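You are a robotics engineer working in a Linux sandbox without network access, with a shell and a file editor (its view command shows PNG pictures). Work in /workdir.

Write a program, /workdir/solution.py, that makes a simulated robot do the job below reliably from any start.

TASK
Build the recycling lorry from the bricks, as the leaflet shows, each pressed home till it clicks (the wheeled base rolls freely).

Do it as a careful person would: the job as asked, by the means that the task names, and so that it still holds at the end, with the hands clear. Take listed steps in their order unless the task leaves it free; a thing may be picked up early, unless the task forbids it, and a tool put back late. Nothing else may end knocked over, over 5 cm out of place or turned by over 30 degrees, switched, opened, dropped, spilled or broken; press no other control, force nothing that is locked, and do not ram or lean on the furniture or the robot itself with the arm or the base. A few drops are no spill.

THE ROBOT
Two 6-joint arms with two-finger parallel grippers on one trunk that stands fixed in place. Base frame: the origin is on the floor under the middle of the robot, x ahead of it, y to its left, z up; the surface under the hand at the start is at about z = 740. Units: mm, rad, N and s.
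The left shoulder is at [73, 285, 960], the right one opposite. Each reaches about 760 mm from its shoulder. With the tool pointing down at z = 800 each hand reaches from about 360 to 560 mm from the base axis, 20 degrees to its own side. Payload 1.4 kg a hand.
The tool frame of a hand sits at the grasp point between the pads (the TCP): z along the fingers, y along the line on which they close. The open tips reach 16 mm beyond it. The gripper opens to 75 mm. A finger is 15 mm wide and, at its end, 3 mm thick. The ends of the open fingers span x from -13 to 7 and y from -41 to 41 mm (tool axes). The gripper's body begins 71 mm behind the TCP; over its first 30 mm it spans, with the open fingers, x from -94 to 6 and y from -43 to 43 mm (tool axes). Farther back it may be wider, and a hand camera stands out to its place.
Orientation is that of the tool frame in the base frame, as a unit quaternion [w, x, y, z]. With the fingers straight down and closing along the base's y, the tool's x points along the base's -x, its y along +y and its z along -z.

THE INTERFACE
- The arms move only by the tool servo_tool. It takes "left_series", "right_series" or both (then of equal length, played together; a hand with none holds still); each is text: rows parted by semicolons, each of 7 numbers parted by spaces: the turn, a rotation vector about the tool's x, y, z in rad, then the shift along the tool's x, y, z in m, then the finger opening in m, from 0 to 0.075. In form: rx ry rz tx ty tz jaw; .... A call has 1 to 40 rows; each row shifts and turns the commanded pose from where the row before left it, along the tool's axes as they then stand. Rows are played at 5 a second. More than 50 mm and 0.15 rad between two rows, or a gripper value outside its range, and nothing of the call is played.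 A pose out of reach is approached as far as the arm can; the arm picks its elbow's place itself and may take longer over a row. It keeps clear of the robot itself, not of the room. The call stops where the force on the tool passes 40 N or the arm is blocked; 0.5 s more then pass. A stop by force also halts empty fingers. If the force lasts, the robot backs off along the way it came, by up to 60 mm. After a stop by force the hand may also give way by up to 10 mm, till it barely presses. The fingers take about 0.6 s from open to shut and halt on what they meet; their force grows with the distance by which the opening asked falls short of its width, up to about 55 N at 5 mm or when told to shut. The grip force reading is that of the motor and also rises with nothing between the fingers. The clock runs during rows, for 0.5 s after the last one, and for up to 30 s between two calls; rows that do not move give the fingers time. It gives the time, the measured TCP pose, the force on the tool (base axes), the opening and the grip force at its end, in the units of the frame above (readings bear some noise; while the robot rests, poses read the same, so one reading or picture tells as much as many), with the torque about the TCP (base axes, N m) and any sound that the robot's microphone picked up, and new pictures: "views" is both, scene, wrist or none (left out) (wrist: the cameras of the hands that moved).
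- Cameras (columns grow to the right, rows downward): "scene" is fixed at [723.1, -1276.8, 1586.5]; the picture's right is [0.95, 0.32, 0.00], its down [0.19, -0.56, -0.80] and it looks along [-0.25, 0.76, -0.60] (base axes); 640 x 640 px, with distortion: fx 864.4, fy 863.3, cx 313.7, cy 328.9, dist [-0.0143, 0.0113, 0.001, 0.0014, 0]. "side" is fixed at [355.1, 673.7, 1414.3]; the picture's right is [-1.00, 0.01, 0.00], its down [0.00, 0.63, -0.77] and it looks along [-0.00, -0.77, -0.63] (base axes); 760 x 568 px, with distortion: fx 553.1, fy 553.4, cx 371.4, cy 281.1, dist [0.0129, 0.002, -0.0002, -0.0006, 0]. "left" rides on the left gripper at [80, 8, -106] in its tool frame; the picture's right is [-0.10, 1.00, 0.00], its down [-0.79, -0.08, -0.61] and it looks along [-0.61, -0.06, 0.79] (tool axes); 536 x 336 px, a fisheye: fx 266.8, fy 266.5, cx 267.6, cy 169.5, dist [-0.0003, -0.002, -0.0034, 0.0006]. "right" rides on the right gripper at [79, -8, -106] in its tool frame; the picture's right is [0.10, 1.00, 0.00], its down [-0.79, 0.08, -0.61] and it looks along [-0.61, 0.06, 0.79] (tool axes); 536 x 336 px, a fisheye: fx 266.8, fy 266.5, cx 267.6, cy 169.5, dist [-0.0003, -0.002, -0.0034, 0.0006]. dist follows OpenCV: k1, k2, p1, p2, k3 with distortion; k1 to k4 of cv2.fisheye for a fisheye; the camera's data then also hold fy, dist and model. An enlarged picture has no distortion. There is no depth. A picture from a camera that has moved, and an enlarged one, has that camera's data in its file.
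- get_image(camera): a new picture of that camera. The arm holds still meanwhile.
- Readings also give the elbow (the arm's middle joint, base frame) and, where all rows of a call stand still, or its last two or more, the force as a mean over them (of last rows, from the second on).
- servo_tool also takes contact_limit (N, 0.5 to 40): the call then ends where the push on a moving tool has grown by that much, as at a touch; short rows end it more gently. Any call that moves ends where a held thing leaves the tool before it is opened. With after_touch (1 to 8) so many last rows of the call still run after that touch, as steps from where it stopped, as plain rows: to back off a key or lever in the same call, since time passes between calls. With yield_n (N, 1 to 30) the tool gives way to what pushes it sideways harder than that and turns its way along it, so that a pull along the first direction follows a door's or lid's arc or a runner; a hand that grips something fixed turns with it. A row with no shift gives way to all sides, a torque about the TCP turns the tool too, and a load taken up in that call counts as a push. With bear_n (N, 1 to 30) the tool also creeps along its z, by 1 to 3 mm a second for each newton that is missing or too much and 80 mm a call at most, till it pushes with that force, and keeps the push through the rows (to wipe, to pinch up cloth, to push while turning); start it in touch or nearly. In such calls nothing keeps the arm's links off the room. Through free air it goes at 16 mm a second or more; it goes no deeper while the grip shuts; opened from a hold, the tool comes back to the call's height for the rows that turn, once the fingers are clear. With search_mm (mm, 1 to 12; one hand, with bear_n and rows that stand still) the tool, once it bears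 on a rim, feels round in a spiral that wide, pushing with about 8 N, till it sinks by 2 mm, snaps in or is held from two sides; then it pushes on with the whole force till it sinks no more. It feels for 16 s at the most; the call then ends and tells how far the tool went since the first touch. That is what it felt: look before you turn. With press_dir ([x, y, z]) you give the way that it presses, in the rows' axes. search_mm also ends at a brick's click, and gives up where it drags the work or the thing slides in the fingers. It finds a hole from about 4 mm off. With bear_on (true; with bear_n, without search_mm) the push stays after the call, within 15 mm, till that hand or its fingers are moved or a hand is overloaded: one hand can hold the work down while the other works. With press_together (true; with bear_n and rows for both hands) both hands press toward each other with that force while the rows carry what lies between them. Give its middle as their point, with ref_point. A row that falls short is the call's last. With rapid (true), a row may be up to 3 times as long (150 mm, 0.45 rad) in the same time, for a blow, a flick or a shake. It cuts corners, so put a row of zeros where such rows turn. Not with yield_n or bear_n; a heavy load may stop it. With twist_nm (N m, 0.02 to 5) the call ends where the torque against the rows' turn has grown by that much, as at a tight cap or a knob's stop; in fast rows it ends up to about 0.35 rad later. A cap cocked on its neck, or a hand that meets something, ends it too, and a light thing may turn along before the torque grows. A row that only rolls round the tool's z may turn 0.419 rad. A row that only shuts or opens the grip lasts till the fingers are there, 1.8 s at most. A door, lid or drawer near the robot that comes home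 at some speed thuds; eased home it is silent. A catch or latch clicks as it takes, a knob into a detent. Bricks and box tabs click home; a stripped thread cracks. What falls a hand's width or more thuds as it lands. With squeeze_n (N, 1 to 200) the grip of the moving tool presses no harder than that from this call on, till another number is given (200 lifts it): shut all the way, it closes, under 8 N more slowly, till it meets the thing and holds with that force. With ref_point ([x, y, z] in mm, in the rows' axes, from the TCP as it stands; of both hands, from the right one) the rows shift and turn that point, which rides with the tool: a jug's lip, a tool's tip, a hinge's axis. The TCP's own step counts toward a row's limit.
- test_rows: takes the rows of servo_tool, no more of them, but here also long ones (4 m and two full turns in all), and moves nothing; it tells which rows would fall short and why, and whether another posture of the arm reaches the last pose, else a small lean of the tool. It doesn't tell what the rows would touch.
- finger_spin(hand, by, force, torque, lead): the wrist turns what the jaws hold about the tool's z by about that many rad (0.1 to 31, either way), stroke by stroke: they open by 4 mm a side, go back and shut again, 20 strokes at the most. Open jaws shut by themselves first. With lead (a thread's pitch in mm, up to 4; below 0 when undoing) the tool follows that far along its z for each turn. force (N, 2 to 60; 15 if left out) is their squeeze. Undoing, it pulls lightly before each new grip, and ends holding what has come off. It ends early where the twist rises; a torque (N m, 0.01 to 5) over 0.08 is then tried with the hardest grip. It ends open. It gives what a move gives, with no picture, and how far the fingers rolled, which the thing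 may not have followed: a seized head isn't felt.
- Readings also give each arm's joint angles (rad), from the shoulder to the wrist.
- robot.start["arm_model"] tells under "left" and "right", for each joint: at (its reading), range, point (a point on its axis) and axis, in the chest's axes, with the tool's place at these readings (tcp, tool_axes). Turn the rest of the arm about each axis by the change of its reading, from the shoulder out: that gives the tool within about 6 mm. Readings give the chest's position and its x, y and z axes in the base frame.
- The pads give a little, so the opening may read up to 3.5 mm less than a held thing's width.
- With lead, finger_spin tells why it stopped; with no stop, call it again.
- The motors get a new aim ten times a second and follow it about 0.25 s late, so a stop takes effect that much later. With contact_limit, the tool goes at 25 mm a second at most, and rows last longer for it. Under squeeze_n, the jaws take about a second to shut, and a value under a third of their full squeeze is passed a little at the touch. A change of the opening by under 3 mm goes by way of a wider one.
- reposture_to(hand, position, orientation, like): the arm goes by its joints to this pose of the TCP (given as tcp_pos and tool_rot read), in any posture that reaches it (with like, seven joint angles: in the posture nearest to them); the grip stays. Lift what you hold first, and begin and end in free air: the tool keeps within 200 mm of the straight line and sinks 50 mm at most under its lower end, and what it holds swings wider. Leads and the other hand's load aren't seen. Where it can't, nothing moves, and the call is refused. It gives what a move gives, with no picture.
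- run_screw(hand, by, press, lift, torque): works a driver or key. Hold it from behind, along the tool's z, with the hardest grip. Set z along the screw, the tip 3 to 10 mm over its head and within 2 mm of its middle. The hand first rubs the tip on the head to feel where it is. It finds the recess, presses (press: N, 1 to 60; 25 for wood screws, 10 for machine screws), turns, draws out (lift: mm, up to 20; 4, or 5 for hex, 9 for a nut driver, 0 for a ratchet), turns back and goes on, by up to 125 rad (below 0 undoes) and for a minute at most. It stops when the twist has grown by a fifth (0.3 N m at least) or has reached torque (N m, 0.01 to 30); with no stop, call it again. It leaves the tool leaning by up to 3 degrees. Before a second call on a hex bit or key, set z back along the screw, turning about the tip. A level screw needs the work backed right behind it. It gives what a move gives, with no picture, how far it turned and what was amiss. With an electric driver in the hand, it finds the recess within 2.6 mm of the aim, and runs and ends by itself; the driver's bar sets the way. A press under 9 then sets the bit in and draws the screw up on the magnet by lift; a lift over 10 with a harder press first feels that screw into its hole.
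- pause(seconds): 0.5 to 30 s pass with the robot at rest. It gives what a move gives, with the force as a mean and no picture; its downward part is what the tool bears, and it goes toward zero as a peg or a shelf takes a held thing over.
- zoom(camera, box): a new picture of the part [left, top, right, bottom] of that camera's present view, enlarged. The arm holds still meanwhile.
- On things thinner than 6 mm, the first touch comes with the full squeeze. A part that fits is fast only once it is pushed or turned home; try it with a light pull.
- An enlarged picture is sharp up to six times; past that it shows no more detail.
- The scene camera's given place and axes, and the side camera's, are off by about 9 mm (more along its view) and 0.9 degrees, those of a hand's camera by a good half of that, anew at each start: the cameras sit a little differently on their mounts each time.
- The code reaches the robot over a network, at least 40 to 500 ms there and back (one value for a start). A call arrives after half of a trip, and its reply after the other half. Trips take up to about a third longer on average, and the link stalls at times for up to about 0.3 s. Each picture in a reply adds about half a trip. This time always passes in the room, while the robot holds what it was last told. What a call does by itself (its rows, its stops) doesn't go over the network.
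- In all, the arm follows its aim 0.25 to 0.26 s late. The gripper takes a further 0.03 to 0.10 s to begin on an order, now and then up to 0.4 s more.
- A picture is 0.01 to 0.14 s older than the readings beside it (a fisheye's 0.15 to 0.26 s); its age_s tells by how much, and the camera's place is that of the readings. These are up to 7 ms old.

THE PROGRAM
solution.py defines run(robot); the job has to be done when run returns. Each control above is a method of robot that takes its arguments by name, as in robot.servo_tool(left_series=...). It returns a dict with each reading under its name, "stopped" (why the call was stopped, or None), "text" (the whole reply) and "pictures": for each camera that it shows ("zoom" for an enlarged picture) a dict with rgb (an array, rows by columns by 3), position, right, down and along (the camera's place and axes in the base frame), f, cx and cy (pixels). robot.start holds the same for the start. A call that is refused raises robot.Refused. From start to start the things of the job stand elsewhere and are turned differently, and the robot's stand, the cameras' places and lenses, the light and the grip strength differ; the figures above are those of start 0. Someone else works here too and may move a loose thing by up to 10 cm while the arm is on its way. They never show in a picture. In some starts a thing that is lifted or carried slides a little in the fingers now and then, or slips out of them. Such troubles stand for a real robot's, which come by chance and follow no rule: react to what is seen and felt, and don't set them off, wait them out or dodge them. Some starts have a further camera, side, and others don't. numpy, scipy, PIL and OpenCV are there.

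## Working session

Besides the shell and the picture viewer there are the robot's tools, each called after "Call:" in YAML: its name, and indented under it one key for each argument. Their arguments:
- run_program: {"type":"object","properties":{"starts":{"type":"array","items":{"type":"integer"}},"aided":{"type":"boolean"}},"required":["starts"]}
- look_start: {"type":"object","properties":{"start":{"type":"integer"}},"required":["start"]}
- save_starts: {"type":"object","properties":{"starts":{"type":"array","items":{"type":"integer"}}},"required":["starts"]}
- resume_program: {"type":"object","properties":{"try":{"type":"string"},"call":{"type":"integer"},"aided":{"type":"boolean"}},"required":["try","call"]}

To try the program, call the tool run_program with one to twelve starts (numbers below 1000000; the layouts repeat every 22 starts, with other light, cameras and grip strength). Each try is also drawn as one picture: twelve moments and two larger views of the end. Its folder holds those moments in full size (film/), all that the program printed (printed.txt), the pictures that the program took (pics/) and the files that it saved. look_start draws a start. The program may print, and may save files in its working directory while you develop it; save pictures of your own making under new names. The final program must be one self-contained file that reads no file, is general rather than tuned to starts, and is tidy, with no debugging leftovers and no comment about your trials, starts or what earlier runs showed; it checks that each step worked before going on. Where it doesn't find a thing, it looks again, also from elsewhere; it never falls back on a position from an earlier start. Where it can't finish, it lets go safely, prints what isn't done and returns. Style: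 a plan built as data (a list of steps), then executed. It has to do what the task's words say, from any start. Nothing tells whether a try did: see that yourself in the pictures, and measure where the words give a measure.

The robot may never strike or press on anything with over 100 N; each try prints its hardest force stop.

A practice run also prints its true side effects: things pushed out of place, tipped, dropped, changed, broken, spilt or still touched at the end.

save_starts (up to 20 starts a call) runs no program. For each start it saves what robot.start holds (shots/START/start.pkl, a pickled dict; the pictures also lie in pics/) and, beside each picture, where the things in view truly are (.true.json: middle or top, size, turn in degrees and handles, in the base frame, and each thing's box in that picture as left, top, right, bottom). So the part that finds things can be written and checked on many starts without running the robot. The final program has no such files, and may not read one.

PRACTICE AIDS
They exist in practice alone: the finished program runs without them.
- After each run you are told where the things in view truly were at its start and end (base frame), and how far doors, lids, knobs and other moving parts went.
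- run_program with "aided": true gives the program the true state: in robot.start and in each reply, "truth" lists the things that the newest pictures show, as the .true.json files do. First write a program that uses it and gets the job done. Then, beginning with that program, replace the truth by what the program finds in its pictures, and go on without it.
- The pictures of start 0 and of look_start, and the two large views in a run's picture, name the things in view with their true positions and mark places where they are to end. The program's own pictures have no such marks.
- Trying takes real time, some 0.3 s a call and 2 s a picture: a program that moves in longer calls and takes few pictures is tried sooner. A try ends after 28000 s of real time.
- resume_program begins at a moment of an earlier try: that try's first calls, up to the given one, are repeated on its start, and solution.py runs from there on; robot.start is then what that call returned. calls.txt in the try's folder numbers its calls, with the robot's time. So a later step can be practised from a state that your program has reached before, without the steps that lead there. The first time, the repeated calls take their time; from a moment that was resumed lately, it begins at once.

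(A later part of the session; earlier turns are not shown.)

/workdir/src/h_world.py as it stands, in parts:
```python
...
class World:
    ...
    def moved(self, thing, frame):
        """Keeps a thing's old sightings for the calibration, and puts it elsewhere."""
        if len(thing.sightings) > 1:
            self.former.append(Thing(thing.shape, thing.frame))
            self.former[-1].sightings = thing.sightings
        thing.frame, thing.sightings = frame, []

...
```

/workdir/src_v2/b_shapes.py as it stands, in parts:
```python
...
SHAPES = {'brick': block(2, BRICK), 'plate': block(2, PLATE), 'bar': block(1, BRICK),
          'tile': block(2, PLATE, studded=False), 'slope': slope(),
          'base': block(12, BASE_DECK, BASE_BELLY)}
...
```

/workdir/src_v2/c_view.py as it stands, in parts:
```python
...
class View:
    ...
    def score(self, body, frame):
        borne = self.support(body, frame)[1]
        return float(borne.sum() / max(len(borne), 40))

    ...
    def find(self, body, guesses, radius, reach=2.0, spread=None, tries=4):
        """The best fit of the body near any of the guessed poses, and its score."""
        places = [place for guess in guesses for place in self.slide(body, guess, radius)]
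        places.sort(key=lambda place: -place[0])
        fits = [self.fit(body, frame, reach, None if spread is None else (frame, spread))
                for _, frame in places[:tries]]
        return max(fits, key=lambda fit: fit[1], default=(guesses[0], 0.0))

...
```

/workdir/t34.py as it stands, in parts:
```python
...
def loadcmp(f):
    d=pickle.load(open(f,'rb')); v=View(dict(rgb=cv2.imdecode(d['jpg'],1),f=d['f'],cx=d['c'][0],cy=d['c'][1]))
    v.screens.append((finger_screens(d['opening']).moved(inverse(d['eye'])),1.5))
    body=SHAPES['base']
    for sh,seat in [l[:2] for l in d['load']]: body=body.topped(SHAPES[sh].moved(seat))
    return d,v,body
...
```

```bash
cd /workdir; cat src/j_survey.py src/k_handle.py
```

```text
# ------------------------------------------------------------------ looking over the table

CELLS = np.array([(x, y, BOARD + 11) for x in range(190, 720, 20) for y in range(-720, 440, 20)], float)


class Scout:
    """Finds the things with the hand cameras."""

    def __init__(self, world):
        self.world = world
        self.working = None
        self.vantages = []  # arm, tool and the cells that it shows
        self.visited = []  # the places of the tool from which it has looked
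        self.base_hint = None

    def park(self, arm):
        goal = hand_pose([290, 330, 965], 0.2) if arm.side == 'left' else hand_pose([240, -480, 965], -0.7)
        arm.play(way(self.world, arm, goal))

    def engage(self, arm):
        """Gives the room over the table to this arm."""
        if self.working is not arm:
            for other in self.world.arms:
                if other is not arm:
                    self.park(other)
            self.working = arm

    def prepare(self, arm):
        """Finds how the camera sits on the hand, and lists the poses to look from."""
        self.engage(arm)
        views = []
        for x, y in ((310, 290), (400, 220), (320, 130), (410, 310), (380, 150), (350, 330)):
            arm.play(way(self.world, arm, hand_pose([x, y if arm.sign > 0 else -y - 120, 925])), WIDE)
            views.append(arm.look_at_tips())
            if len(views) > 2 and arm.fit_tips(views):
                break
        note('sight', arm.side, len(views), arm.sight)  #DBG
        places = itertools.product(range(240, 620, 45), range(-100, 380, 60) if arm.sign > 0 else range(-660, 120, 60),
                                   (890, 960), (-45, -15, 15, 45), (0, 18))
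        tools = np.array([hand_pose([x, y, z], yaw * DEG, lean * DEG) for x, y, z, yaw, lean in places])
        tools = tools[(arm.solve(tools)[1] > 0.15) & (abs(apply(inverse(pose(arm.chain.foot)), tools[:, :3, 3])[:, 1]) < 400)]
        for tool in tools:
            camera = tool @ arm.eye
            seen = apply(inverse(camera), CELLS)
            steep = unit(camera[:3, 3] - CELLS)[:, 2]
            shown = (arm.sees(seen) > 32) & (unit(seen)[:, 2] > 0.62) & (steep > 0.6) & (length(seen) < 450)
            if camera[0, 3] > 150:
                self.vantages.append((arm, tool, (shown * np.minimum(steep / 0.8, 1) ** 2).astype(np.float16)))
        return True

    def visit(self, weights, only=None):
        """Goes to the pose that shows most of the weighted cells; gives its arm and what it shows."""
        worth = np.array([shown @ weights * (1.0 if arm is self.working else 0.6) * (only in (None, arm))
                          for arm, _, shown in self.vantages])
        for place in self.visited[-3:]:
            worth *= [1 - 0.3 * (abs(tool[:3, 3] - place).max() < 50) for _, tool, _ in self.vantages]
        for k in np.argsort(-worth)[:400]:
            arm, tool, shown = self.vantages[k]
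            if worth[k] > 0 and self.world.gap(apply(tool, hand_points(WIDE))) > 22 and arm.allows([arm.solve(tool)[0]]):
                self.engage(arm)
                arm.play(way(self.world, arm, tool), WIDE)
                self.visited.append(tool[:3, 3])
                return arm, shown.astype(float)
        raise Trouble('no place is left to look from')

    def study(self, arm, stances=STANCES, enough=3, grounds=(BOARD,)):
        """Looks closely at whatever in the camera's picture may be a thing not yet seen so often."""
        world, overview = self.world, Overview(arm)
        world.overviews = world.overviews[-29:] + [overview]
        hints = [(*hint, ground) for ground in grounds for hint in overview.hints(arm.tool[:3, 3], 400, ground)]
        hints.sort(key=lambda hint: -hint[0])
        base = [hint for hint in hints if hint[1] == 'base' and hint[0] > 0.22][:1]
        budget, eye, fresh = 18, arm.camera[:3, 3], []
        for strength, kind, place, yaw, ground in base + [hint for hint in hints if hint[1] == 'part' and hint[0] > 0.36]:
            ray = eye + np.outer(np.linspace(0.6, 1.05, 30), place - eye)
            known = [t for t in world.things if sum(seen[0] is arm for seen in t.sightings) >= enough
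                     or (t.shape == 'base' and kind == 'part')] if ground == BOARD else []
            if (budget == 0 or place[0] > world.far + 60 or arm.sees(apply(inverse(arm.camera), place)) < 14
                    or any(box_gap(ray, box).min() < 3 for thing in known + fresh for box in thing.boxes())):
                continue
            budget -= 1
            view = arm.look(place, 125 if kind == 'base' else 48)
            shapes = ['base'] if kind == 'base' else shapes_for(view, place)
            weight, score, shape, seen = identify(view, place, yaw, {shape: stances[shape] for shape in shapes}, ground)
            if shape is None:
                continue
            if kind == 'base':
                self.base_hint = place
                seen, score = best_slot(view, SHAPES['base'], seen)
            thing, colour = Thing(shape, arm.camera @ seen), tint(view, shape, seen)
            thing.tints.append(colour)
            whole = np.mean(arm.sees(apply(seen, CORNERS * SIZES[shape])) > 0) >= (1 if kind == 'base' else 0.75)
            good = whole and (score > 0.5 if kind == 'base' else score > 0.69 and unlikeness(colour, thing.colour) < 7)
            if score > 0.6: note('  study', round(float(strength), 2), shape, thing.colour, round(score, 2), round(weight), whole, good, fmt(thing.frame))  #DBG
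            if good:
                world.add(view, shape, seen, max(weight, 10.0), colour)
                fresh.append(thing)
        world.calibrate((8, 4, 2, 1) if len(world.overviews) < 20 else (1,))

    def explore(self, wanted, done, looks, only=None, **options):
        """Looks from one place after another over the wanted cells, till done() says that it will do."""
        shown = np.zeros(len(CELLS))
        for _ in range(looks):
            weights = wanted() * 0.25 ** shown
            arm, cells = self.visit(weights, only)
            note('look from', arm.side, fmt(arm.tool))  #DBG
            self.study(arm, **options)
            shown += cells
            if done(shown):
                return True
        return False

    def table(self):
        """The weights of the cells in which things may lie."""
        world = self.world
        weights = 1.0 * ((CELLS[:, 0] > world.near - 75) & (CELLS[:, 0] < world.far + 10))
        weights *= np.where((CELLS[:, 1] > -690) & (CELLS[:, 1] < 390), 1, 0.2)
        if world.base is None and self.base_hint is not None:
            weights += 8 * (length(CELLS - self.base_hint) < 110)
        return weights

    def survey(self, needs):
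        """Finds all things; needs tells how many of each colour and shape there must be."""
        world = self.world

        def lacking():
            found = [(thing.colour, thing.shape) for thing in world.likely()]
            return [kind for kind in set(needs) if found.count(kind) < needs.count(kind)]

        def done(shown):
            world.find_mat()
            unseen = self.table() @ (shown < 0.3) / self.table().sum()
            note('  lacking', lacking(), 'unseen', round(unseen, 2), 'mat', np.array(world.mat or 0))  #DBG
            return world.mat is not None and not lacking() and unseen < 0.1

        def occupied():
            return sum(1.0 * (length(CELLS - thing.middle) < 30) for thing in world.likely()) + 0.02 * self.table()

        self.explore(self.table, done, 34)
        for arm in world.arms:
            looks = sum(overview.arm is arm for overview in world.overviews)
            self.explore(occupied, lambda shown: False, 4 - looks, arm)
        missing, world.things = lacking(), world.likely()
        world.calibrate((2, 1, 1))
        world.find_mat()
        if missing or world.mat is None:
            raise Trouble('not found: ' + (', '.join(' '.join(kind) for kind in missing) or 'the board'))
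        return True

    def seek(self, thing):
        """Finds a thing again that has been moved or dropped: near by, on top of others, or anywhere."""
        world, place = self.world, thing.middle
        world.moved(thing, thing.frame)
        old = [t for t in world.things if t is not thing]
        stances = {**STANCES, thing.shape: ANY_WAY} if thing.shape != 'base' else STANCES

        def found(shown=None):
            fresh = [t for t in world.things if t not in old and str(t) == str(thing)
                     and t.corners[:, 2].min() > TABLE - 7 and t.middle[0] < world.far + 25
                     and all(box_gap(t.middle, box) > 0 for other in old for box in other.boxes())]
            return max(fresh, key=lambda t: t.weight - length(t.middle - place), default=None)

        def nearby():
            return self.table() * np.exp(-0.5 * (length(CELLS - place) / 90) ** 2)

        world.things = list(old)
        try:
            for wanted, looks, heights in ((nearby, 4, (0,)), (nearby, 3, (20, 36, 56, 76)), (self.table, 16, (0,))):
                if self.explore(wanted, found, looks, stances=stances, enough=0, grounds=BOARD + np.array(heights)):
                    break
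            twin = found()
        finally:
            world.things = old + [thing]
        if twin is None:
            raise Trouble(f'{thing} is nowhere to be seen')
        thing.frame, thing.sightings, thing.lost = twin.frame, twin.sightings, False


# ------------------------------------------------------------------ taking things up and putting them down

def screen_by(view, things):
    """Marks the things as hiding what lies behind them in a view."""
    camera = inverse(view.arm.camera_of(view))
    view.screens += [(thing.body.moved(camera @ thing.frame), 1.0) for thing in things]


def turned_about(vector, thing):
    """A turn about a thing's middle, in its own frame."""
    middle = pose(Z * SIZES[thing.shape][2] / 2)
    return middle @ pose(axes=turn(vector)) @ inverse(middle)


def find_held(view, thing, held):
    """A held thing's pose in the camera's frame; it may have slid or swung between the fingers."""
    for angles, search in (((0,), 4), ((0, -7, 7), 8), (range(-42, 43, 6), 18)):
        guesses = [inverse(view.arm.eye) @ pose(TIP, turn(Y * angle * DEG)) @ pose(-TIP) @ held for angle in angles]
        seen, score = view.find(thing.body, guesses, search, 1.2 + 0.8 * (search > 4), tries=1 + search // 4)
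        if score > (0.62 if search == 4 else 0.5):
            break
    if score < 0.42 or abs((view.arm.eye @ seen)[1, 3] - held[1, 3]) > 6:
        show(view, [(thing.body, seen)], f'not held {score:.2f}')  #DBG
        raise Trouble(f'{thing} is not in the hand as it should be')
    return seen, score


class Handler:
    """Takes, carries and puts down things with either hand."""

    def __init__(self, world, scout):
        self.world, self.scout = world, scout
        self.taken = None  # the thing last taken, its pose in the tool's frame and the tool's pose then

    def sight(self, arm, thing, search):
        """Looks at a thing afresh, within so many mm of where it should be and then farther."""
        for search in (search, 30, 110) if thing.load else (search, 30):
            view = arm.look(thing.middle, max(SIZES[thing.shape]) * 0.6 + search + 6)
            screen_by(view, [t for t in self.world.things if t is not thing and length(t.middle - thing.middle) < 130])
            guess = inverse(arm.camera) @ thing.frame
            step = (2.5 if thing.shape == 'base' else 5) * DEG
            turns = np.arange(-(search // 10), search // 10 + 1) * step * (1 + (search > 30))
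            guesses = [guess @ turned_about(thing.frame[2, :3] * angle, thing) for angle in turns]
            if thing.shape != 'base':
                seen, score = view.find(thing.body, guesses, search, tries=3)
                score *= unlikeness(tint(view, thing.shape, seen), thing.colour) < 25
            else:
                guess = guess if search < 30 else view.find(thing.body, guesses, search)[0]
                seen, score = best_slot(view, thing.body, view.track(thing.body, guess, (7.5, 8, 3, 3 * DEG))[0], 25)
            show(view, [(thing.body, seen)], f'sight {score:.2f}'); note('  sight', search, round(score, 2), sd(difference(thing.frame, arm.camera @ seen)))  #DBG
            if score > (0.62 if 6 < search < 30 else 0.5):
                break
        else:
            thing.lost = True
            raise Trouble(f'{thing} is not where it was')
        change = difference(thing.frame, arm.camera @ seen)
        first = not any(sighting[0] is arm for sighting in thing.sightings[-1:])
        if length(change[:3]) > (25 if first else 7) or length(change[3:]) > (0.12 if first else 0.07):
            self.world.moved(thing, arm.camera @ seen)
        thing.sighted(view, seen)
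        if len(thing.sightings) > 1 and length(change[:3]) > 5:
            self.world.calibrate((6, 3, 1))
        thing.frame, thing.lost = arm.camera @ seen, False
        return change

    def rise(self, arm, height):
        heights = [*np.arange(3, min(height, 22), 5), (height + 20) / 2, height, height]
        swings = 1.0 * (np.array(heights) < 21)
        arm.play(arm.swaying([shifted(arm.aimed, Z * z) for z in heights], swings))

    def take(self, thing, grip):
        """Takes a thing up; gives its pose in the tool's frame."""
        arm, drop = grip.arm, 45.0
        self.scout.engage(arm)
        hover = shifted(thing.frame @ grip.tool, Z * drop)
        arm.play(way(self.world, arm, hover), grip.opening)
        for _ in range(4):
            if arm.trims < 2:
                arm.play(arm.easing(hover))
                arm.trim()
        change = self.sight(arm, thing, 14)
        if length(change[:3]) > 16 or length(change[3:]) > 0.15:
            raise Trouble('the grip has to be planned anew')
        thin = thing.resting()[1][2] < 10
        offset = Z * 0.6 * thin
        for _ in range(4):
            arm.play(arm.easing(shifted(thing.frame @ grip.tool, -offset), drop))
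            self.sight(arm, thing, 5)
            miss = apply(arm.tool, TIP) - apply(thing.frame @ grip.tool, TIP)
            note('  at grip', miss, 'force', arm.force)  #DBG
            if length(miss[:2]) < 2.2 and -2 < miss[2] < (1.0 if thin else 2.0):
                break
            offset, drop = np.clip(offset + 0.6 * miss, -3, 3), 0.0
        if length(miss[:2]) > 4.5 or miss[2] > (2.5 if thin else 6.0):
            raise Trouble('the fingers did not get down beside the part')
        held = inverse(arm.tool) @ thing.frame
        self.taken = (thing, held, arm.tool)
        arm.play([arm.aim], 0)
        if not grip.width - 5 < arm.opening < grip.width + 5:
            raise Trouble('the fingers did not close on the part')
        self.rise(arm, 22)
        view = arm.look(middle_of(thing.shape, arm.tool @ held), max(SIZES[thing.shape]) * 0.6 + 14)
        seen, score = find_held(view, thing, held)
        show(view, [(thing.body, seen)], f'held {score:.2f}'); note('  held', round(score, 2), sd(difference(held, arm.eye @ seen)), 'opening', arm.opening)  #DBG
        return arm.eye @ seen

    def put(self, arm, thing, held, targets, costs):
        """Puts a held thing down at the best of the targets."""
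        opening = arm.opening + 11
        costs = costs.copy()
        for _ in range(6):
            cost, tool, target = releases(self.world, arm, thing, held, opening, targets, costs)
            if tool is None:
                raise Trouble('there is no place to put the part down')
            if arm.allows([arm.solve(shifted(tool, Z * 35))[0], arm.solve(tool)[0]]):
                break
            costs[length(targets[:, :3, 3] - target[:3, 3]) < 30] += 10
        note('  put', round(cost, 1), fmt(target))  #DBG
        self.set_down(arm, thing, held, tool, target)

    def set_down(self, arm, thing, held, tool, target):
        """Carries a held thing till the tool has this pose, and lets go of it."""
        arm.play(way(self.world, arm, shifted(tool, Z * 35), apply(held, CORNERS * SIZES[thing.shape]), [thing]))
        arm.play(arm.easing(shifted(tool, -Z * 1.0), 35))
        self.world.moved(thing, target)
        arm.play([arm.aim], arm.opening + 11)
        self.rise(arm, 45)

    def free(self, arm):
        """Puts what the shut hand holds back where it was taken, or notes that it has fallen out."""
        thing, held, tool = self.taken
        arm.play([arm.aim] * 4)
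        if arm.opening > 8:
            self.rise(arm, 22)
            self.set_down(arm, thing, held, tool, tool @ held)
        else:
            self.world.moved(thing, flat(*(arm.tool @ held)[:2, 3], BOARD, yaw_of(arm.tool @ held)))
            thing.lost = True
            self.rise(arm, 40)
            arm.play([arm.aim], WIDE)

    def shift(self, thing, targets, costs, limit=np.inf):
        """Moves a thing to the best of the targets, if there is a way that costs less than the limit."""
        options = [option for arm in self.world.arms for option in varied(grips(self.world, arm, thing, False))]
        if not thing.upright:
            options = [g for g in options if abs(g.tool[2, 1]) < 0.3 and (g.tool[2, 2] < -0.3 or thing.frame[2, 2] < -0.6)]
        options.sort(key=lambda option: option.cost)
        plans = []
        while options or plans:
            while options and options[0].cost < min([limit] + [plan[0] - 0.5 for plan in plans]):
                option = options.pop(0)
                cost = releases(self.world, option.arm, thing, inverse(option.tool), option.width + 10, targets, costs)[0]
                plans.append((option.cost + cost + np.random.uniform(0, 0.5), option))
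            plans.sort(key=lambda plan: plan[0])
            if not plans or plans[0][0] >= limit:
                break
            cost, option = plans.pop(0)
            if self.reaches(thing, option):
                note(' shift with', option.arm.side, round(option.cost, 1), round(cost, 1), 'width', option.width, option.opening, 'tool z', option.tool[:3, 2])  #DBG
                self.put(option.arm, thing, self.take(thing, option), targets, costs)
                return True
            note('  unreached', option.arm.side, round(cost, 1), fmt(thing.frame @ option.tool))  #DBG
        return False

    def reaches(self, thing, grip):
        self.scout.engage(grip.arm)
        tool = thing.frame @ grip.tool
        return grip.arm.allows(grip.arm.solve(np.array([shifted(tool, Z * 45), tool]))[0])
```

```bash
cd /workdir; cat src/l_seat.py src/m_build.py src/z_main.py; cat exp/dbg.py
```

```text
# ------------------------------------------------------------------ pressing a part home

RESTING = 4.55  # how far above its seat a part stands while it rests on the studs
PRESS = 36.0  # N; less where the arm would have to strain by more than STRAIN
STRAIN = 0.168  # rad


def hardest_push(arm, spot):
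    return min(PRESS, STRAIN / abs(arm.pushing(arm.angles, -Z, spot) - arm.angles).max())


def neighbour_side(base, seat):
    """+1 or -1 if a part stands right before or behind a seat on its level, else 0."""
    for shape, other in base.load:
        gap = other[:3, 3] - seat[:3, 3]
        if abs(gap[0]) < 33 and gap[2] < 1 < gap[2] + SIZES[shape][2]:
            return np.sign(gap[0])
    return 0


class Seating:
    """Sets a held part on its studs and presses it home, watching both in one picture.

    The drift is by how much parts land off their aim; it is learned from each miss."""

    def __init__(self, world, arm, thing, held, seat, drift):
        self.world, self.arm, self.thing, self.base = world, arm, thing, world.base
        self.held, self.seat, self.drift = held, seat, drift
        self.aside = -X * neighbour_side(self.base, seat)
        self.tall = self.aside.any() and SIZES[thing.shape][2] > 10
        self.lorry = self.base.frame  # as last seen; the base's own frame stays level
        self.clicks, self.stops = arm.link.clicks, 0
        self.engaged = False  # whether the studs may hold the part, so that it must not be lifted

    @property
    def home(self):
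        return self.arm.link.clicks > self.clicks

    @property
    def spot(self):
        return apply(self.base.frame, self.seat[:3, 3])

    @property
    def miss(self):
        """From the seat to the part, along the lorry's axes."""
        part = self.arm.tool @ self.held @ pose(axes=self.seat[:3, :3].T)
        return difference(self.lorry @ pose(self.seat[:3, 3]), part)

    def tool_at(self, aside, height):
        spot = self.base.frame @ pose(self.seat[:3, 3] + self.aside * aside + Z * height)
        return nudged(spot, -self.drift) @ pose(axes=self.seat[:3, :3]) @ inverse(self.held)

    def play(self, aims):
        """Moves; a stop is no matter so long as the part stays in the hand."""
        try:
            self.arm.play(aims)
        except Trouble:
            self.stops += 1
            note('    stop', self.stops)  #DBG
            self.arm.play([self.arm.pushing(self.arm.angles, -Z * 3, self.spot)] * 3)
            if self.stops > 5 or self.arm.opening < 8:
                raise

    def compare(self, guess, spans=(6, 3.6, 1.6, 1.6 * DEG)):
        """Sees the part and the lorry anew; the lorry is sought within less than half a stud."""
        arm, thing, base = self.arm, self.thing, self.base
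        part, goal = middle_of(thing.shape, arm.tool @ self.held), middle_of(thing.shape, guess @ self.seat)
        view = arm.look((part + goal) / 2 + 8 * unit((arm.camera[:3, 3] - goal) * [1, 1, 0]),
                        57 + length(part - goal) / 3)
        screen_by(view, [base])
        seen, score = find_held(view, thing, self.held)
        view.screens[-1] = (thing.body.moved(seen), 1.0)
        lorry, lorry_score = view.track(base.body, inverse(arm.camera) @ guess, spans)
        show(view, [(base.body, lorry)], f'cmp {score:.2f} {lorry_score:.2f}', (thing.body, seen))  #DBG
        keep(view, dict(shape=thing.shape, seen=seen, score=score, load=list(base.load), lorry=lorry, lorry_score=lorry_score, guess=inverse(arm.camera) @ guess, held=inverse(arm.eye) @ self.held, seat=self.seat, eye=arm.eye, spans=spans))  #DBG
        note('    cmp', round(score, 2), round(lorry_score, 2), 'held', sd(difference(self.held, arm.eye @ seen)), 'lorry', sd(difference(guess @ pose(self.seat[:3, 3]), arm.camera @ lorry @ pose(self.seat[:3, 3]))))  #DBG
        self.held = arm.eye @ seen
        if lorry_score < 0.42:
            base.lost = True
            raise Trouble('the lorry is not where it was')
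        self.lorry = arm.camera @ lorry
        base.frame = nudged(base.frame, difference(base.frame, self.lorry) * [1, 1, 0, 0, 0, 1])

    def check_hold(self):
        """The fingers must stand well up, have enough of the part and not reach below it."""
        tips = apply(inverse(self.held), hand_points(48)[:8])[:, 2].min()
        lean = -np.arcsin(self.held[0, 2])
        if not (-2.0 < tips < max(SIZES[self.thing.shape][2] - 7, 4) and -10 * DEG < lean < 36 * DEG):
            raise Trouble(f'{self.thing} has slid too far in the fingers')

    def approach(self):
        """Brings the part to just above its seat, a little off its neighbour."""
        arm, above = self.arm, 42 if self.tall else 30
        self.check_hold()
        load = apply(self.held, CORNERS * SIZES[self.thing.shape])
        arm.play(way(self.world, arm, self.tool_at(7, above), load, [self.thing]))
        self.compare(self.base.frame, (7, 7, 3, 3 * DEG))
        self.base.frame = self.lorry
        self.check_hold()
        for drop in (above - 13, 0, 0, 0):
            arm.play(arm.easing(self.tool_at(7, 13), drop))
            arm.trim()
            if arm.trims > 2:
                break
        self.compare(self.base.frame)
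        self.base.frame = self.lorry

    def peck(self, lift):
        """Sets the part down lightly. Tells whether it may have found the studs, and what the miss teaches."""
        arm, aimed, fade = self.arm, self.base.frame, np.linspace(1, 0, 28)
        aims = [arm.solve(self.tool_at(3, 13))[0]] * 2 if lift else []
        aims += arm.swaying([self.tool_at((1 + 3 * self.tall) * share ** 2, 6.2 + 3.8 * share) for share in fade], 1.5 * fade)
        self.play(aims + [arm.pushing(arm.solve(self.tool_at(0, RESTING))[0], -Z * 5, self.spot)] * 2)
        self.compare(aimed @ pose(-1.5 * self.aside))
        miss, rolled = self.miss, difference(aimed, self.lorry)[0]
        ray = self.lorry[:3, :3].T @ (self.spot - arm.camera[:3, 3])
        lesson = miss + np.r_[ray * np.clip(RESTING - miss[2], -1, 1) / ray[2], 0, 0, 0]
        note('  peck', sd(miss), 'level', lesson[:2], 'rolled', round(rolled, 1), 'drift', sd(self.drift), 'F', arm.force)  #DBG
        found = miss[2] < 4.0 or (miss[2] < 5.6 and min(length(miss[:2]), length(lesson[:2])) < 1.0)
        lesson[0] += rolled * (rolled * self.aside[0] < -1.5)
        return found, np.clip(lesson, [-2, -2, 0, -0.02, -0.02, -0.02], [2, 2, 0, 0.02, 0.02, 0.02])

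    def press(self, rocking):
        """Presses once and eases off; rocking moves the push round the part's middle by so many mm."""
        arm, axes, touch = self.arm, self.base.frame[:3, :3], self.arm.angles
        onward = np.sign(axes[:, 0] @ (self.spot - arm.camera[:3, 3]))
        most = hardest_push(arm, self.spot)
        pushes = [(10, 0, 0), (20, 0, 0), (most - 5, 0, 0), (most, 0, 0)]
        if rocking:
            pushes += [(most, rocking * x, 1.3 * rocking * y) for x, y in ((1, 0), (0, 1), (-0.8, 0), (0, -1), (1, 0)) for _ in range(2)]
        pushes += [(most, 0, 0)] * 2 + [(22, 0, 0), (12, 0, 0), (5, -5, 0), (3, -5, 0)]
        lorry = inverse(arm.tool) @ self.lorry @ pose(Z * max(self.miss[2], 0) / 2)
        self.play([arm.pushing(touch, -Z * force, self.spot + axes @ [onward * (5 + x), y, 0]) for force, x, y in pushes])
        if not self.home:
            self.compare(arm.tool @ lorry, (3, 1.2, 2.4, 0))
        else: self.compare(arm.tool @ lorry, (3, 1.2, 2.4, 0))  #DBG
        note('  pressed', round(most), rocking, self.home, sd(self.miss), 'F', arm.force)  #DBG

    def drive(self):
        """Presses till the click. Tells whether the part has gone onto the studs at all."""
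        self.engaged = True
        for rocking in (0, 12, 16, 20, 24):
            self.press(rocking)
            if self.home or (self.miss[2] > 3.0 and (rocking or length(self.miss[:2]) > 1.0)):
                break
        self.engaged = self.home or self.miss[2] < 3.0
        return self.engaged

    def finish(self):
        """Pecks at the seat till the part has gone onto its studs."""
        self.approach()
        for attempt in range(30):
            found, lesson = self.peck(attempt > 0)
            if self.home or (found and self.drive()):
                return
            self.check_hold()
            self.drift += 0.35 * lesson
        raise Trouble(f'{self.thing} does not find its studs')


# ------------------------------------------------------------------ building

class Workshop:
    """The steps of the plan."""

    def __init__(self, robot):
        self.link = Link(robot)
        self.world = World([Arm(self.link, 'left'), Arm(self.link, 'right')])
        self.scout = Scout(self.world)
        self.hands = Handler(self.world, self.scout)
        self.arm = None  # the arm that builds
        self.berth = None  # the pose at which the lorry is built
        self.drift = {}  # for either heading of the hand: by how much a part lands off its aim

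    def persist(self, thing, attempt, tries=12):
        """Repeats an attempt at a thing till it says that it is done, and gets over what goes wrong."""
        reason = 'no way was found'
        for _ in range(tries):
            try:
                self.recover(thing)
                if attempt():
                    return
            except Trouble as trouble:
                reason = str(trouble)
                note(' TROUBLE', reason)  #DBG
        raise Trouble(reason)

    def recover(self, thing):
        """Frees the hand, and finds again what has gone astray."""
        arm, base = self.scout.working, self.world.base
        if arm is not None and arm.jaw == 0:
            self.hands.free(arm)
        if base is not None and base.lost:
            self.view_lorry() if base.load else self.scout.seek(base)
        if thing is not None and thing.lost:
            self.scout.seek(thing)

    def view_lorry(self):
        """Looks at the whole lorry from above."""
        base = self.world.base
        arm = self.scout.visit(1.0 * (box_gap(CELLS * [1, 1, 0], base.boxes()[0]) < 20))[0]
        self.hands.sight(arm, base, 14)

    def survey(self, needs):
        """Finds every part and chooses the arm that builds."""
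        for arm in self.world.arms:
            self.persist(None, lambda: self.scout.prepare(arm))
        self.persist(None, lambda: self.scout.survey(needs), 3)
        self.arm = min(self.world.arms, key=lambda arm: length(arm.chain.foot - self.world.base.middle))
        for t in self.world.things: note('thing', t.colour, t.shape, len(t.sightings), round(t.weight), fmt(t.frame))  #DBG

    def stage(self, thing, limit=np.inf):
        """Moves a part to where the building arm takes it more easily, clear of the berth."""
        return self.hands.shift(thing, *stages(self.world, self.arm, thing, self.berth), limit)

    def berth_base(self):
        """Brings the base to where the building arm reaches all of it well."""
        world, base = self.world, self.world.base
        self.persist(base, lambda: self.view_lorry() or True)
        self.berth = berths(world, self.arm)[0][0]
        note('berth', fmt(self.berth), 'base', fmt(base.frame))  #DBG
        self.persist(base, lambda: self.berthed(20, 0.12))

    def berthed(self, slack, skew):
        """Whether the lorry stands at its berth. If not, the berth is cleared and it is put there."""
        world, base = self.world, self.world.base
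        miss = difference(self.berth, base.frame)
        if (abs(miss[0]) < slack and abs(miss[1]) < slack * 0.7 and abs(wrap(miss[5], np.pi)) < skew
                and tilt_of(base.frame) < (2 + 2 * bool(base.load)) * DEG):
            return True
        for thing in [t for t in world.things if t is not base and t.colour not in SPARE_COLOURS]:
            if box_gap(thing.corners * [1, 1, 0], berth_box(self.berth)).min() < 18:
                note('clear', thing)  #DBG
                self.persist(thing, lambda: self.stage(thing))
        self.hands.shift(base, np.array([self.berth, self.berth @ HALF_TURN]), np.zeros(2))
        self.view_lorry()
        return False

    def fit(self, colour, shape, place, height):
        """Fetches a part and presses it home; place is along the lorry from its middle."""
        world, base, seat = self.world, self.world.base, pose([place, 0, height])
        world.calibrate()
        thing = min((t for t in world.things if (t.colour, t.shape) == (colour, shape)),
                    key=lambda t: length(t.middle - base.middle))
        note('=====', colour, shape, place, height, fmt(thing.frame), 'cpu', round(time.process_time()), 'wall', round(time.time() - T0))  #DBG
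        seats = [seat] if shape == 'slope' else [seat, seat @ HALF_TURN]

        def attempt():
            if thing not in world.things:
                return True
            if not self.berthed(60, 0.3):
                return False
            options = grips(world, self.arm, thing, True) if thing.upright else []
            for option in options:
                option.cost += min(self.seat_cost(option.tool, seat) for seat in seats)
            options.sort(key=lambda option: option.cost)
            option = next((option for option in options[:3] if self.hands.reaches(thing, option)), None)
            cost = np.inf if option is None else option.cost
            note(' direct', round(cost, 1))  #DBG
            if (cost > 3.5 and self.stage(thing, cost - 2)) or option is None:
                return False
            held = self.hands.take(thing, option)
            self.press_home(thing, held, min(seats, key=lambda seat: self.seat_cost(inverse(held), seat)))
            return True

        self.persist(thing, attempt)

    def seat_cost(self, tool, seat):
        """The cost of a grip at a seat; the camera had better not look over the part beside it."""
        room = self.arm.solve(self.world.base.frame @ seat @ tool)[1]
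        facing = -(seat @ tool)[0, 0] * neighbour_side(self.world.base, seat)
        return (max(0.25 - room, 0) / 0.08) ** 2 + 0.6 * (facing < 0)

    def press_home(self, thing, held, seat):
        """Seats the held part, lets go of it and looks at the lorry."""
        arm, world, base = self.arm, self.world, self.world.base
        drift = self.drift.setdefault((seat @ inverse(held))[0, 0] > 0, np.zeros(6))
        note('  tips', apply(inverse(held), TIP), 'lean', round(np.arcsin(held[2, 0]) / DEG))  #DBG
        seating = Seating(world, arm, thing, held, seat, drift)
        try:
            seating.finish()
        except Trouble as trouble:
            note('  seating', trouble)  #DBG
            if not seating.engaged:
                raise
        base.load.append((thing.shape, seat))
        base.body = base.body.topped(thing.body.moved(seat))
        world.things.remove(thing)
        world.moved(base, base.frame)
        arm.play([arm.aim], WIDE)
        self.hands.rise(arm, 80)
        self.hands.sight(arm, base, 6)
        for _ in range(2):
            if not seating.home:
                self.push_on(thing.shape, seat)
        note('  DONE home', seating.home, self.link.clicks, 'off berth', sd(difference(self.berth, base.frame)))  #DBG

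    def push_on(self, shape, seat):
        """Presses a part that is on its studs from above, with the fingertips."""
        arm, base = self.arm, self.world.base
        self.scout.engage(arm)
        top = base.frame @ seat @ pose([5.0 * (shape == 'slope'), 0, SIZES[shape][2] + 2])
        spot = top[:3, 3]
        tools = np.array([hand_pose(spot, yaw_of(top) + yaw, 4 * DEG) for yaw in (0, np.pi)])
        tool = tools[arm.solve(tools)[1].argmax()]
        arm.play(way(self.world, arm, shifted(tool, Z * 30)), 13)
        arm.play(arm.easing(shifted(tool, -Z * 2), 30))
        most, touch = hardest_push(arm, spot), arm.angles
        arm.play([arm.pushing(touch, -Z * force, spot) for force in (8, 18, most - 6, most, most, most, 22, 10, 2)])
        self.hands.rise(arm, 70)
        arm.play([arm.aim], WIDE)
        self.hands.sight(arm, base, 6)
        note('  pushed', self.link.clicks)  #DBG

    def inspect(self):
        """Each part must have clicked home; if one has not, all the topmost are pressed once more."""
        base = self.world.base
        tops = {round(seat[0, 3] / (2 * PITCH) - 0.5): (shape, seat) for shape, seat in base.load}
        for shape, seat in list(tops.values()) * 2:
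            if self.link.clicks < len(base.load):
                self.persist(base, lambda: self.push_on(shape, seat) or True, 3)
        if self.link.clicks < len(base.load):
            raise Trouble(f'only {self.link.clicks} of {len(base.load)} parts were heard to click home')

    def rest(self):
        """Lets go of what may be held, and takes both hands out of the way."""
        for arm in self.world.arms:
            if arm.jaw == 0:
                self.hands.free(arm)
            self.scout.park(arm)


# ------------------------------------------------------------------ the plan

def slot(number):
    """The middle of one of the six places on the base, counted from its front."""
    return (2.5 - number) * 2 * PITCH


FIRST, SECOND, THIRD = BASE_DECK, BASE_DECK + BRICK, BASE_DECK + 2 * BRICK
BODY = list(enumerate(('green', 'red', 'yellow', 'blue'), 1))
PARTS = [*((colour, 'brick', slot(k), FIRST) for k, colour in BODY),
         ('white', 'brick', slot(0), FIRST), ('black', 'brick', slot(5), FIRST),
         *((colour, 'brick', slot(k), SECOND) for k, colour in BODY),
         ('light blue', 'brick', slot(0), SECOND), ('orange', 'slope', slot(5), SECOND),
         *(('grey', 'tile', slot(k), THIRD) for k, _ in BODY),
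         ('white', 'plate', slot(0), THIRD), ('orange', 'bar', slot(0) + PITCH / 2, THIRD + PLATE)]
PLAN = [('survey', [('dark grey', 'base')] + [part[:2] for part in PARTS]),
        ('berth_base',),
        *(('fit', *part) for part in PARTS),
        ('inspect',)]


SHORT = ('start4', 'start7', 'start16')  #DBG
SHORT_PARTS = [('green', 'brick', slot(1), FIRST), ('grey', 'tile', slot(1), SECOND), ('white', 'brick', slot(0), FIRST), ('white', 'plate', slot(0), SECOND), ('orange', 'bar', slot(0) + 8, SECOND + PLATE), ('red', 'brick', slot(2), FIRST), ('grey', 'tile', slot(2), SECOND), ('yellow', 'brick', slot(4), FIRST), ('orange', 'slope', slot(5), FIRST), ('grey', 'tile', slot(4), SECOND)]  #DBG
@guarded  #DBG
def run(robot):
    workshop = Workshop(robot)
    steps = list(PLAN)
    if os.getcwd().endswith(SHORT): steps = steps[:2] + [('fit', *p) for p in SHORT_PARTS] + steps[-1:]  #DBG
    try:
        while steps:
            name, *arguments = steps[0]
            getattr(workshop, name)(*arguments)
            steps.pop(0)
        print('The lorry is built.')
    except Trouble as trouble:
        print(f'Stopped: {trouble}.')
        print('Not done:', ', '.join(' '.join(word for word in step if isinstance(word, str)) for step in steps))
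    finally:
        workshop.rest()
import pickle, time, os, builtins, traceback, sys
np.set_printoptions(precision=2, suppress=True, linewidth=200)
cv2.setNumThreads(1)
T0=time.time()
def fmt(T): return f'{T[:3,3].round(1)} yaw {yaw_of(T)/DEG:.1f} up {(T[:2,2]/DEG).round(1)}'
def sd(d): return f'{d[:3].round(2)} {(d[3:]/DEG).round(1)}'
_n=[0]; _felt=[]
def show(view,items,name,held=None):
    im=view.rgb[...,::-1].copy()
    for k,(body,T) in enumerate(items+([held] if held else [])):
        keep=view.screens
        if k==len(items): view.screens=keep[:-1]
        e,s=view.support(body,T); view.screens=keep
        if not len(e): continue
        for p,w in zip(view.trace(e,T)[0],s): cv2.circle(im,tuple(np.round(p*16).astype(int)),12,(0,255,0) if w>.4 else (255,0,255),-1,cv2.LINE_AA,4)
    _n[0]+=1; cv2.putText(im,f'{_n[0]} {name}',(4,530),0,.8,(0,255,255),2); os.makedirs('dbg',exist_ok=True); cv2.imwrite(f'dbg/{_n[0]:03d}.jpg',im)
_log=open('log.txt','a',buffering=1) if 'start' in os.getcwd() else sys.stdout
def note(*a): builtins.print(f'[{_n[0]}]',*a,file=_log)
def notes(text): return [l for l in text.split('\n') if l and not re.match(r'(left_|right_|chest|clock|head pan|\w+ joints allow|stops so far)',l)]
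def guarded(f):
    def run(robot):
        try: f(robot)
        except Exception as e: note(traceback.format_exc()); builtins.print('EXC',repr(e)[:100])
        note('end cpu',round(time.process_time()),'wall',round(time.time()-T0))
    return run
def keep(view,d):
    os.makedirs('cmp',exist_ok=True)
    d.update(jpg=cv2.imencode('.png',view.rgb)[1],f=view.focal,c=view.centre+.5,opening=view.arm.opening)
    pickle.dump(d,open(f'cmp/{_n[0]:03d}.pkl','wb'))
```

```bash
cd /workdir; cp -r src src_v3; cat t34.py dev.py; cat lg.sh; ls runs/023_start0 runs/023_start0/cmp | head -20; for s in 0 21 9; do grep '=====' runs/023_start$s/log.txt | cut -c1-60; echo; done
```

```text
from dev import *
def loadcmp(f):
    d=pickle.load(open(f,'rb')); v=View(dict(rgb=cv2.imdecode(d['jpg'],1),f=d['f'],cx=d['c'][0],cy=d['c'][1]))
    v.screens.append((finger_screens(d['opening']).moved(inverse(d['eye'])),1.5))
    body=SHAPES['base']
    for sh,seat in [l[:2] for l in d['load']]: body=body.topped(SHAPES[sh].moved(seat))
    return d,v,body
if __name__=='__main__':
    ims=[]
    for f in ('023_start9/cmp/073','023_start16/cmp/085','023_start21/cmp/070','023_start0/cmp/060'):
        f=sorted(glob.glob('runs/'+f[:-1]+'*.pkl'))[0]
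        d,v,body=loadcmp(f); im=cv2.resize(v.rgb[...,::-1],None,fx=2,fy=2); im=(255*(im/255.)**.55).astype(np.uint8)
        for end in (-1,1):
          for ax,col in ((80,(0,255,0)),):
            for y in (-37,37,-25,25):
                a=np.linspace(0,2*np.pi,40); p=np.c_[end*ax+15*np.cos(a),np.full(40,y),15+15*np.sin(a)]
                for q in v.project(apply(d['lorry'],p)): cv2.circle(im,tuple((q*2).astype(int)),1,col,-1)
        c=v.project(apply(d['lorry'],[np.sign(d['seat'][0,3])*80,0,15]))*2; c=c.astype(int)
        ims.append(cv2.getRectSubPix(im,(560,420),(float(c[0]),float(c[1]))))
    cv2.imwrite('v/a.png',np.vstack([np.hstack(ims[:2]),np.hstack(ims[2:])]))
import sys, json, glob, pickle, time, numpy as np, cv2
for _f in ['/workdir/src/a_geom.py','/workdir/exp/dbg.py']+sorted(glob.glob('/workdir/src/[b-z]_*.py')): exec(compile(open(_f).read(),_f,'exec'))
from mont import mont
np.set_printoptions(precision=2, suppress=True, linewidth=200)
def loadpic(f):
    d=json.load(open(f[:-4]+'.json')); d={k:(np.array(v) if isinstance(v,list) else v) for k,v in d.items()}
    d['rgb']=cv2.imread(f)[...,::-1].copy(); return d
def camT(p):
    R=np.c_[p['right'],p['down'],p['along']]; u,_,v=np.linalg.svd(R); return pose(p['position'],u@v)
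def draw(view,items,k=1,im=None):
    im=cv2.resize(view.rgb[...,::-1],None,fx=k,fy=k,interpolation=cv2.INTER_CUBIC) if im is None else im
    for body,T in items:
        e,s=view.support(body,T)
        if not len(e): continue
        px=view.trace(e,T)[0]
        for p,w in zip(px,s): cv2.circle(im,tuple(np.round(((p+.5)*k-.5)*16).astype(int)),14,(0,255,0) if w>.4 else (255,0,255),-1,cv2.LINE_AA,4)
    return im
def fmt(T): return f'{T[:3,3]} yaw {yaw_of(T)/DEG:.1f} up {T[:2,2]/DEG}'
class FakeRobot:
    Refused=Exception
    def __init__(self,start): self.start=start
def set_arm(arm,pic,strain=0,opening=75):
    arm.angles=arm.aim=arm.chain.solve(camera_pose(pic)@inverse(arm.mount))[0]; arm.strain=strain; arm.opening=opening
def load_survey(run):
    st,out=pickle.load(open(f'/workdir/runs/{run}/survey.pkl','rb'))
    arms={s:Arm(FakeRobot(st),s) for s in ('left','right')}
    for o in out:
        if 'sight' in o: arms[o['side']].sight=o['sight']
    return st,arms,[o for o in out if 'zooms' in o]
def zview(arm,o,z):
    v=View(dict(rgb=cv2.imdecode(z['jpg'],1),f=z['f'],cx=z['cx'],cy=z['cy'])); v.arm,v.angles,v.strain=arm,z['angles'],o['strain']
    v.screens.append((finger_screens(o['opening']).moved(inverse(arm.eye)),1.5)); return v
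def oview(arm,o):
    ov=Overview.__new__(Overview); ov.arm,ov.angles,ov.strain,ov.opening,ov.rgb=arm,o['angles'],o['strain'],o['opening'],o['rgb']; return ov
#!/bin/bash
# lg.sh RUN [from] [to] [grep -v pattern]: log lines between two picture numbers
awk -v a=${2:-0} -v b=${3:-9999} '{ if (match($0,/^\[[0-9]+\]/)) n=substr($0,2,RLENGTH-2)+0; if (n>=a && n<=b) print }' runs/$1/log.txt | grep -v "study\|thing \|lacking\|look from\|^  File\|^    \|${4:-zzzz}" | sed 's/  */ /g; s/\[ /[/g; s/ \]/]/g' | cut -c1-${W:-170}
runs/023_start0:
calls.txt
cmp
dbg
film
film.png
log.txt
pics
printed.txt
solution.py

runs/023_start0/cmp:
010.pkl
011.pkl
012.pkl
013.pkl
014.pkl
015.pkl
016.pkl
017.pkl
[5] ===== green brick 48.0 32.0 [349.1  88.  749. ] yaw 153.
[19] ===== red brick 16.0 32.0 [340.6 -93.5 749. ] yaw 168.6
[31] ===== yellow brick -16.0 32.0 [ 284.  -309.6  749.1] ya
[40] ===== blue brick -48.0 32.0 [505.8  19.6 748.9] yaw 143
[56] ===== white brick 80.0 32.0 [ 499.8 -104.4  749. ] yaw 
[66] ===== black brick -80.0 32.0 [282.4 171.3 748.9] yaw 14
[81] ===== green brick 48.0 51.2 [458.5  97.5 749. ] yaw 103
[94] ===== red brick 16.0 51.2 [398.6  18.6 748.9] yaw 6.1 u
[103] ===== yellow brick -16.0 51.2 [289.5  17.4 749. ] yaw 
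[114] ===== blue brick -48.0 51.2 [327.4 292.2 739.2] yaw 12
[129] ===== light blue brick 80.0 51.2 [ 241.3 -154.7  749.1
[138] ===== orange slope -80.0 51.2 [ 280.7 -656.6  748.7] y
[154] ===== grey tile 48.0 70.4 [ 217.2 -330.   744.6] yaw 4

[6] ===== green brick 48.0 32.0 [485.  173.4 749. ] yaw 109.
[21] ===== red brick 16.0 32.0 [ 256.6 -505.4  749.1] yaw 13
[33] ===== yellow brick -16.0 32.0 [ 405.3 -528.2  749. ] ya
[46] ===== blue brick -48.0 32.0 [ 294. -173.  749.] yaw 75.
[57] ===== white brick 80.0 32.0 [517.3   4.7 748.9] yaw 119
[76] ===== black brick -80.0 32.0 [ 417.  -135.7  749. ] yaw
[85] ===== green brick 48.0 51.2 [364.2 185.2 749. ] yaw -3.
[97] ===== red brick 16.0 51.2 [ 197.7 -211.5  740.9] yaw 1.
[110] ===== yellow brick -16.0 51.2 [311.1 301.  739.4] yaw 
[123] ===== blue brick -48.0 51.2 [452.6  81.6 749. ] yaw 11
[131] ===== light blue brick 80.0 51.2 [220.7 121.8 746.9] y
[146] ===== orange slope -80.0 51.2 [ 233.9 -358.6  748.9] y
[154] ===== grey tile 48.0 70.4 [ 484.3 -474.5  749. ] yaw 1
[174] ===== grey tile 16.0 70.4 [ 512.3 -107.3  749. ] yaw 1
[198] ===== grey tile -16.0 70.4 [ 339.1 -600.5  747.9] yaw 

[7] ===== green brick 48.0 32.0 [466.1  85.5 749. ] yaw 107.
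[21] ===== red brick 16.0 32.0 [ 414.  -144.1  749. ] yaw 14
[32] ===== yellow brick -16.0 32.0 [ 493.5 -247.9  749.1] ya
[41] ===== blue brick -48.0 32.0 [392.2 -19.5 749. ] yaw 47.
[49] ===== white brick 80.0 32.0 [375.1 205.4 742.5] yaw 131
[64] ===== black brick -80.0 32.0 [424.6 -77.2 748.9] yaw 94
[106] ===== green brick 48.0 51.2 [608.  202.  746.6] yaw -0
[120] ===== red brick 16.0 51.2 [521.8 253.5 740.3] yaw 117.
[134] ===== yellow brick -16.0 51.2 [ 420.5 -238.7  749. ] y
```

```bash
cd /workdir; cat > t40.py <<'E'
from dev import *
from t34 import loadcmp
import dev
def ef(off,floor):
    def edge_field(rgb, blur, valid=None):
        smooth = cv2.GaussianBlur(np.sqrt(rgb.astype(np.float32) + off) * 20, (0, 0), blur)
        gx, gy = (cv2.Scharr(smooth, cv2.CV_32F, k, 1 - k) for k in (1, 0))
        xx, yy, xy = ((a * b) @ np.ones(3, np.float32) for a, b in ((gx, gx), (gy, gy), (gx, gy)))
        sample = (xx + yy)[::4, ::4]
        grain = np.percentile(sample, 35) + floor / blur ** 2
        return np.dstack([xx - yy, 2 * xy, xx + yy]) / np.float32(grain)
    return edge_field
sets={'blk0':('023_start0',67,80),'blk21':('023_start21',77,84),'blk9':('023_start9',65,105),'grn':('023_start0',10,14),'tile':('023_start21',158,170)}
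for name,(run,a,b) in sets.items():
    fs=[f for f in sorted(glob.glob(f'runs/{run}/cmp/*.pkl')) if a<=int(f[-7:-4])<=b][:12]
    for off in (16,6,2):
        dev.edge_field=ef(off,300); out=[];lo=[]
        for f in fs:
            d,v,body=loadcmp(f); v.screens.append((body.moved(d['lorry']),1.))
            fr,s=v.find(SHAPES[d['shape']],[d['held']],4,1.2,tries=2); out.append(s)
            v.screens[-1]=(SHAPES[d['shape']].moved(fr),1.); lo.append(v.score(body,d['lorry']))
        print(name,off,np.array(out),round(np.mean(lo),3))
E
python3 t40.py
```

```text
blk0 16 [0.6  0.59 0.57 0.49 0.51 0.55] 0.746
blk0 6 [0.63 0.63 0.61 0.53 0.52 0.56] 0.752
blk0 2 [0.66 0.66 0.65 0.57 0.54 0.55] 0.757
blk21 16 [0.68 0.59 0.6  0.6  0.57] 0.819
blk21 6 [0.72 0.62 0.64 0.64 0.61] 0.821
blk21 2 [0.75 0.64 0.66 0.67 0.65] 0.822
blk9 16 [0.58 0.5  0.49 0.56 0.57 0.51 0.58 0.55 0.47 0.56 0.53 0.47] 0.823
blk9 6 [0.62 0.55 0.53 0.6  0.61 0.55 0.63 0.6  0.52 0.6  0.57 0.52] 0.826
blk9 2 [0.65 0.59 0.58 0.64 0.64 0.59 0.67 0.63 0.56 0.62 0.6  0.56] 0.828
grn 16 [0.77 0.75 0.75 0.77 0.77] 0.798
grn 6 [0.78 0.76 0.76 0.78 0.77] 0.8
grn 2 [0.78 0.76 0.76 0.78 0.78] 0.801
tile 16 [0.86 0.91 0.88 0.89 0.88 0.89 0.91 0.87 0.88 0.89] 0.862
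tile 6 [0.86 0.91 0.88 0.89 0.88 0.89 0.91 0.87 0.89 0.9 ] 0.864
tile 2 [0.86 0.91 0.88 0.89 0.88 0.89 0.91 0.87 0.89 0.9 ] 0.867
```

```bash
cd /workdir; W=160 ./lg.sh 023_start9 64 80 'trim'; grep 'cmp' runs/023_start9/log.txt | awk -F'[][]' '$2>=66 && $2<=82' | sed 's/  */ /g' | cut -c1-130
```

```text
[64] sight 6 0.83 [-0.76 0.6 -0.76] [0. -0. -0.]
[64] DONE home True 5 off berth [2.72 -7.75 0.67] [0. 0.4 2.]
[64] ===== black brick -80.0 32.0 [424.6 -77.2 748.9] yaw 94.5 up [0.1 -0.1] cpu 73 wall 1063
[64] direct inf
[64] unreached right 0.0 [424.7 -78.4 771.] yaw -85.5 up [-1. 12.]
[64] shift with right 0.0 0.4 width 32.0 48.0 tool z [-0. -0.21 -0.98]
[65] sight 14 0.79 [-0.03 1.67 0.04] [-0.3 0.3 0.4]
[66] sight 5 0.64 [-1.89 -0.77 -0.91] [0.3 -0.1 -0.3]
[66] at grip [-0.21 1.6 3.02] force [-0.1 0.2 0.1]
[67] sight 5 0.62 [0.04 0.11 -0.31] [-0.2 0. 0.1]
[67] at grip [-1.16 -1.63 -2.13] force [-1.1 -1. -0.7]
[68] sight 5 0.58 [-0.39 0.43 0.27] [1.3 0.1 -0.3]
[68] at grip [-0.2 -0.76 -0.97] force [-1.6 -0.3 -0.2]
[69] held 0.54 [-0.77 0.01 -0.27] [-0.8 0.1 -0.] opening 30.7
[69] put 0.0 [459.5 -114. 749.] yaw 120.0 up [0. 0.]
[69] direct 0.2
[70] sight 14 0.86 [2.12 1.04 -1.52] [0.5 -0.4 0.6]
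[71] sight 5 0.8 [-1.24 0.7 0.36] [0.2 0.3 -0.2]
[71] at grip [-0.44 1.47 -0.22] force [-0.7 0.1 0.9]
[72] held 0.72 [0.16 -0.34 -0.05] [-0.1 -0.2 -0.1] opening 46.8
[72] tips [0.66 -0.03 5.59] lean 12
[73] cmp 0.58 0.82 held [-0.04 0.03 -0.] [0.1 1.3 -0.] lorry [1.89 0.69 0.75] [0.5 -0.2 0.1]
[74] cmp 0.5 0.82 held [0.62 -0.03 -0.49] [-0.2 -0.1 -0.2] lorry [1.05 0.41 0.13] [0.1 -0.1 -0.1]
[75] cmp 0.65 0.75 held [-2.09 0.02 5.29] [-0. 45. -0.2] lorry [-1.03 -0.82 -0.13] [-0.1 -0.1 0.2]
[75] peck [-2.5 1.99 8.76] [0.4 45.1 -0.2] level [-1.52 2.06] rolled 0.5 drift [-0.54 0.67 0.] [0.1 -0.2 -0.2] F [1.6 -1.4 4.4]
[75] seating the black brick has slid too far in the fingers
[75] TROUBLE the black brick has slid too far in the fingers
[75] direct 0.2
[76] sight 14 0.87 [0.68 1.19 -0.22] [0. -0.1 -0.1]
[77] sight 5 0.75 [0. -0.41 0.36] [0.1 1. 0.1]
[77] at grip [-0.13 -0.81 0.57] force [-2.2 -0.3 0.6]
[78] held 0.69 [0.24 0.56 0.04] [-0.1 -0.2 -0.2] opening 46.8
[78] tips [-1.55 -0.04 6.28] lean 13
[79] cmp 0.56 0.82 held [0.14 -0.02 -0.11] [0.1 0.2 -0.2] lorry [1.56 -0.01 -0.38] [-0.3 -0.1 -0.1]
[80] cmp 0.57 0.82 held [0.48 0.12 -0.38] [0.1 -0.1 0.3] lorry [-0.64 0.29 0.44] [0.1 0.1 -0.2]
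[73] cmp 0.58 0.82 held [-0.04 0.03 -0. ] [ 0.1 1.3 -0. ] lorry [1.89 0.69 0.75] [ 0.5 -0.2 0.1]
[74] cmp 0.5 0.82 held [ 0.62 -0.03 -0.49] [-0.2 -0.1 -0.2] lorry [1.05 0.41 0.13] [ 0.1 -0.1 -0.1]
[75] cmp 0.65 0.75 held [-2.09 0.02 5.29] [-0. 45. -0.2] lorry [-1.03 -0.82 -0.13] [-0.1 -0.1 0.2]
[79] cmp 0.56 0.82 held [ 0.14 -0.02 -0.11] [ 0.1 0.2 -0.2] lorry [ 1.56 -0.01 -0.38] [-0.3 -0.1 -0.1]
[80] cmp 0.57 0.82 held [ 0.48 0.12 -0.38] [ 0.1 -0.1 0.3] lorry [-0.64 0.29 0.44] [ 0.1 0.1 -0.2]
[81] cmp 0.6 0.74 held [0.46 1.96 6.77] [ 3.8 35. 7.2] lorry [ 0.22 0.33 -0.12] [ 0.3 -0.1 0.1]
```

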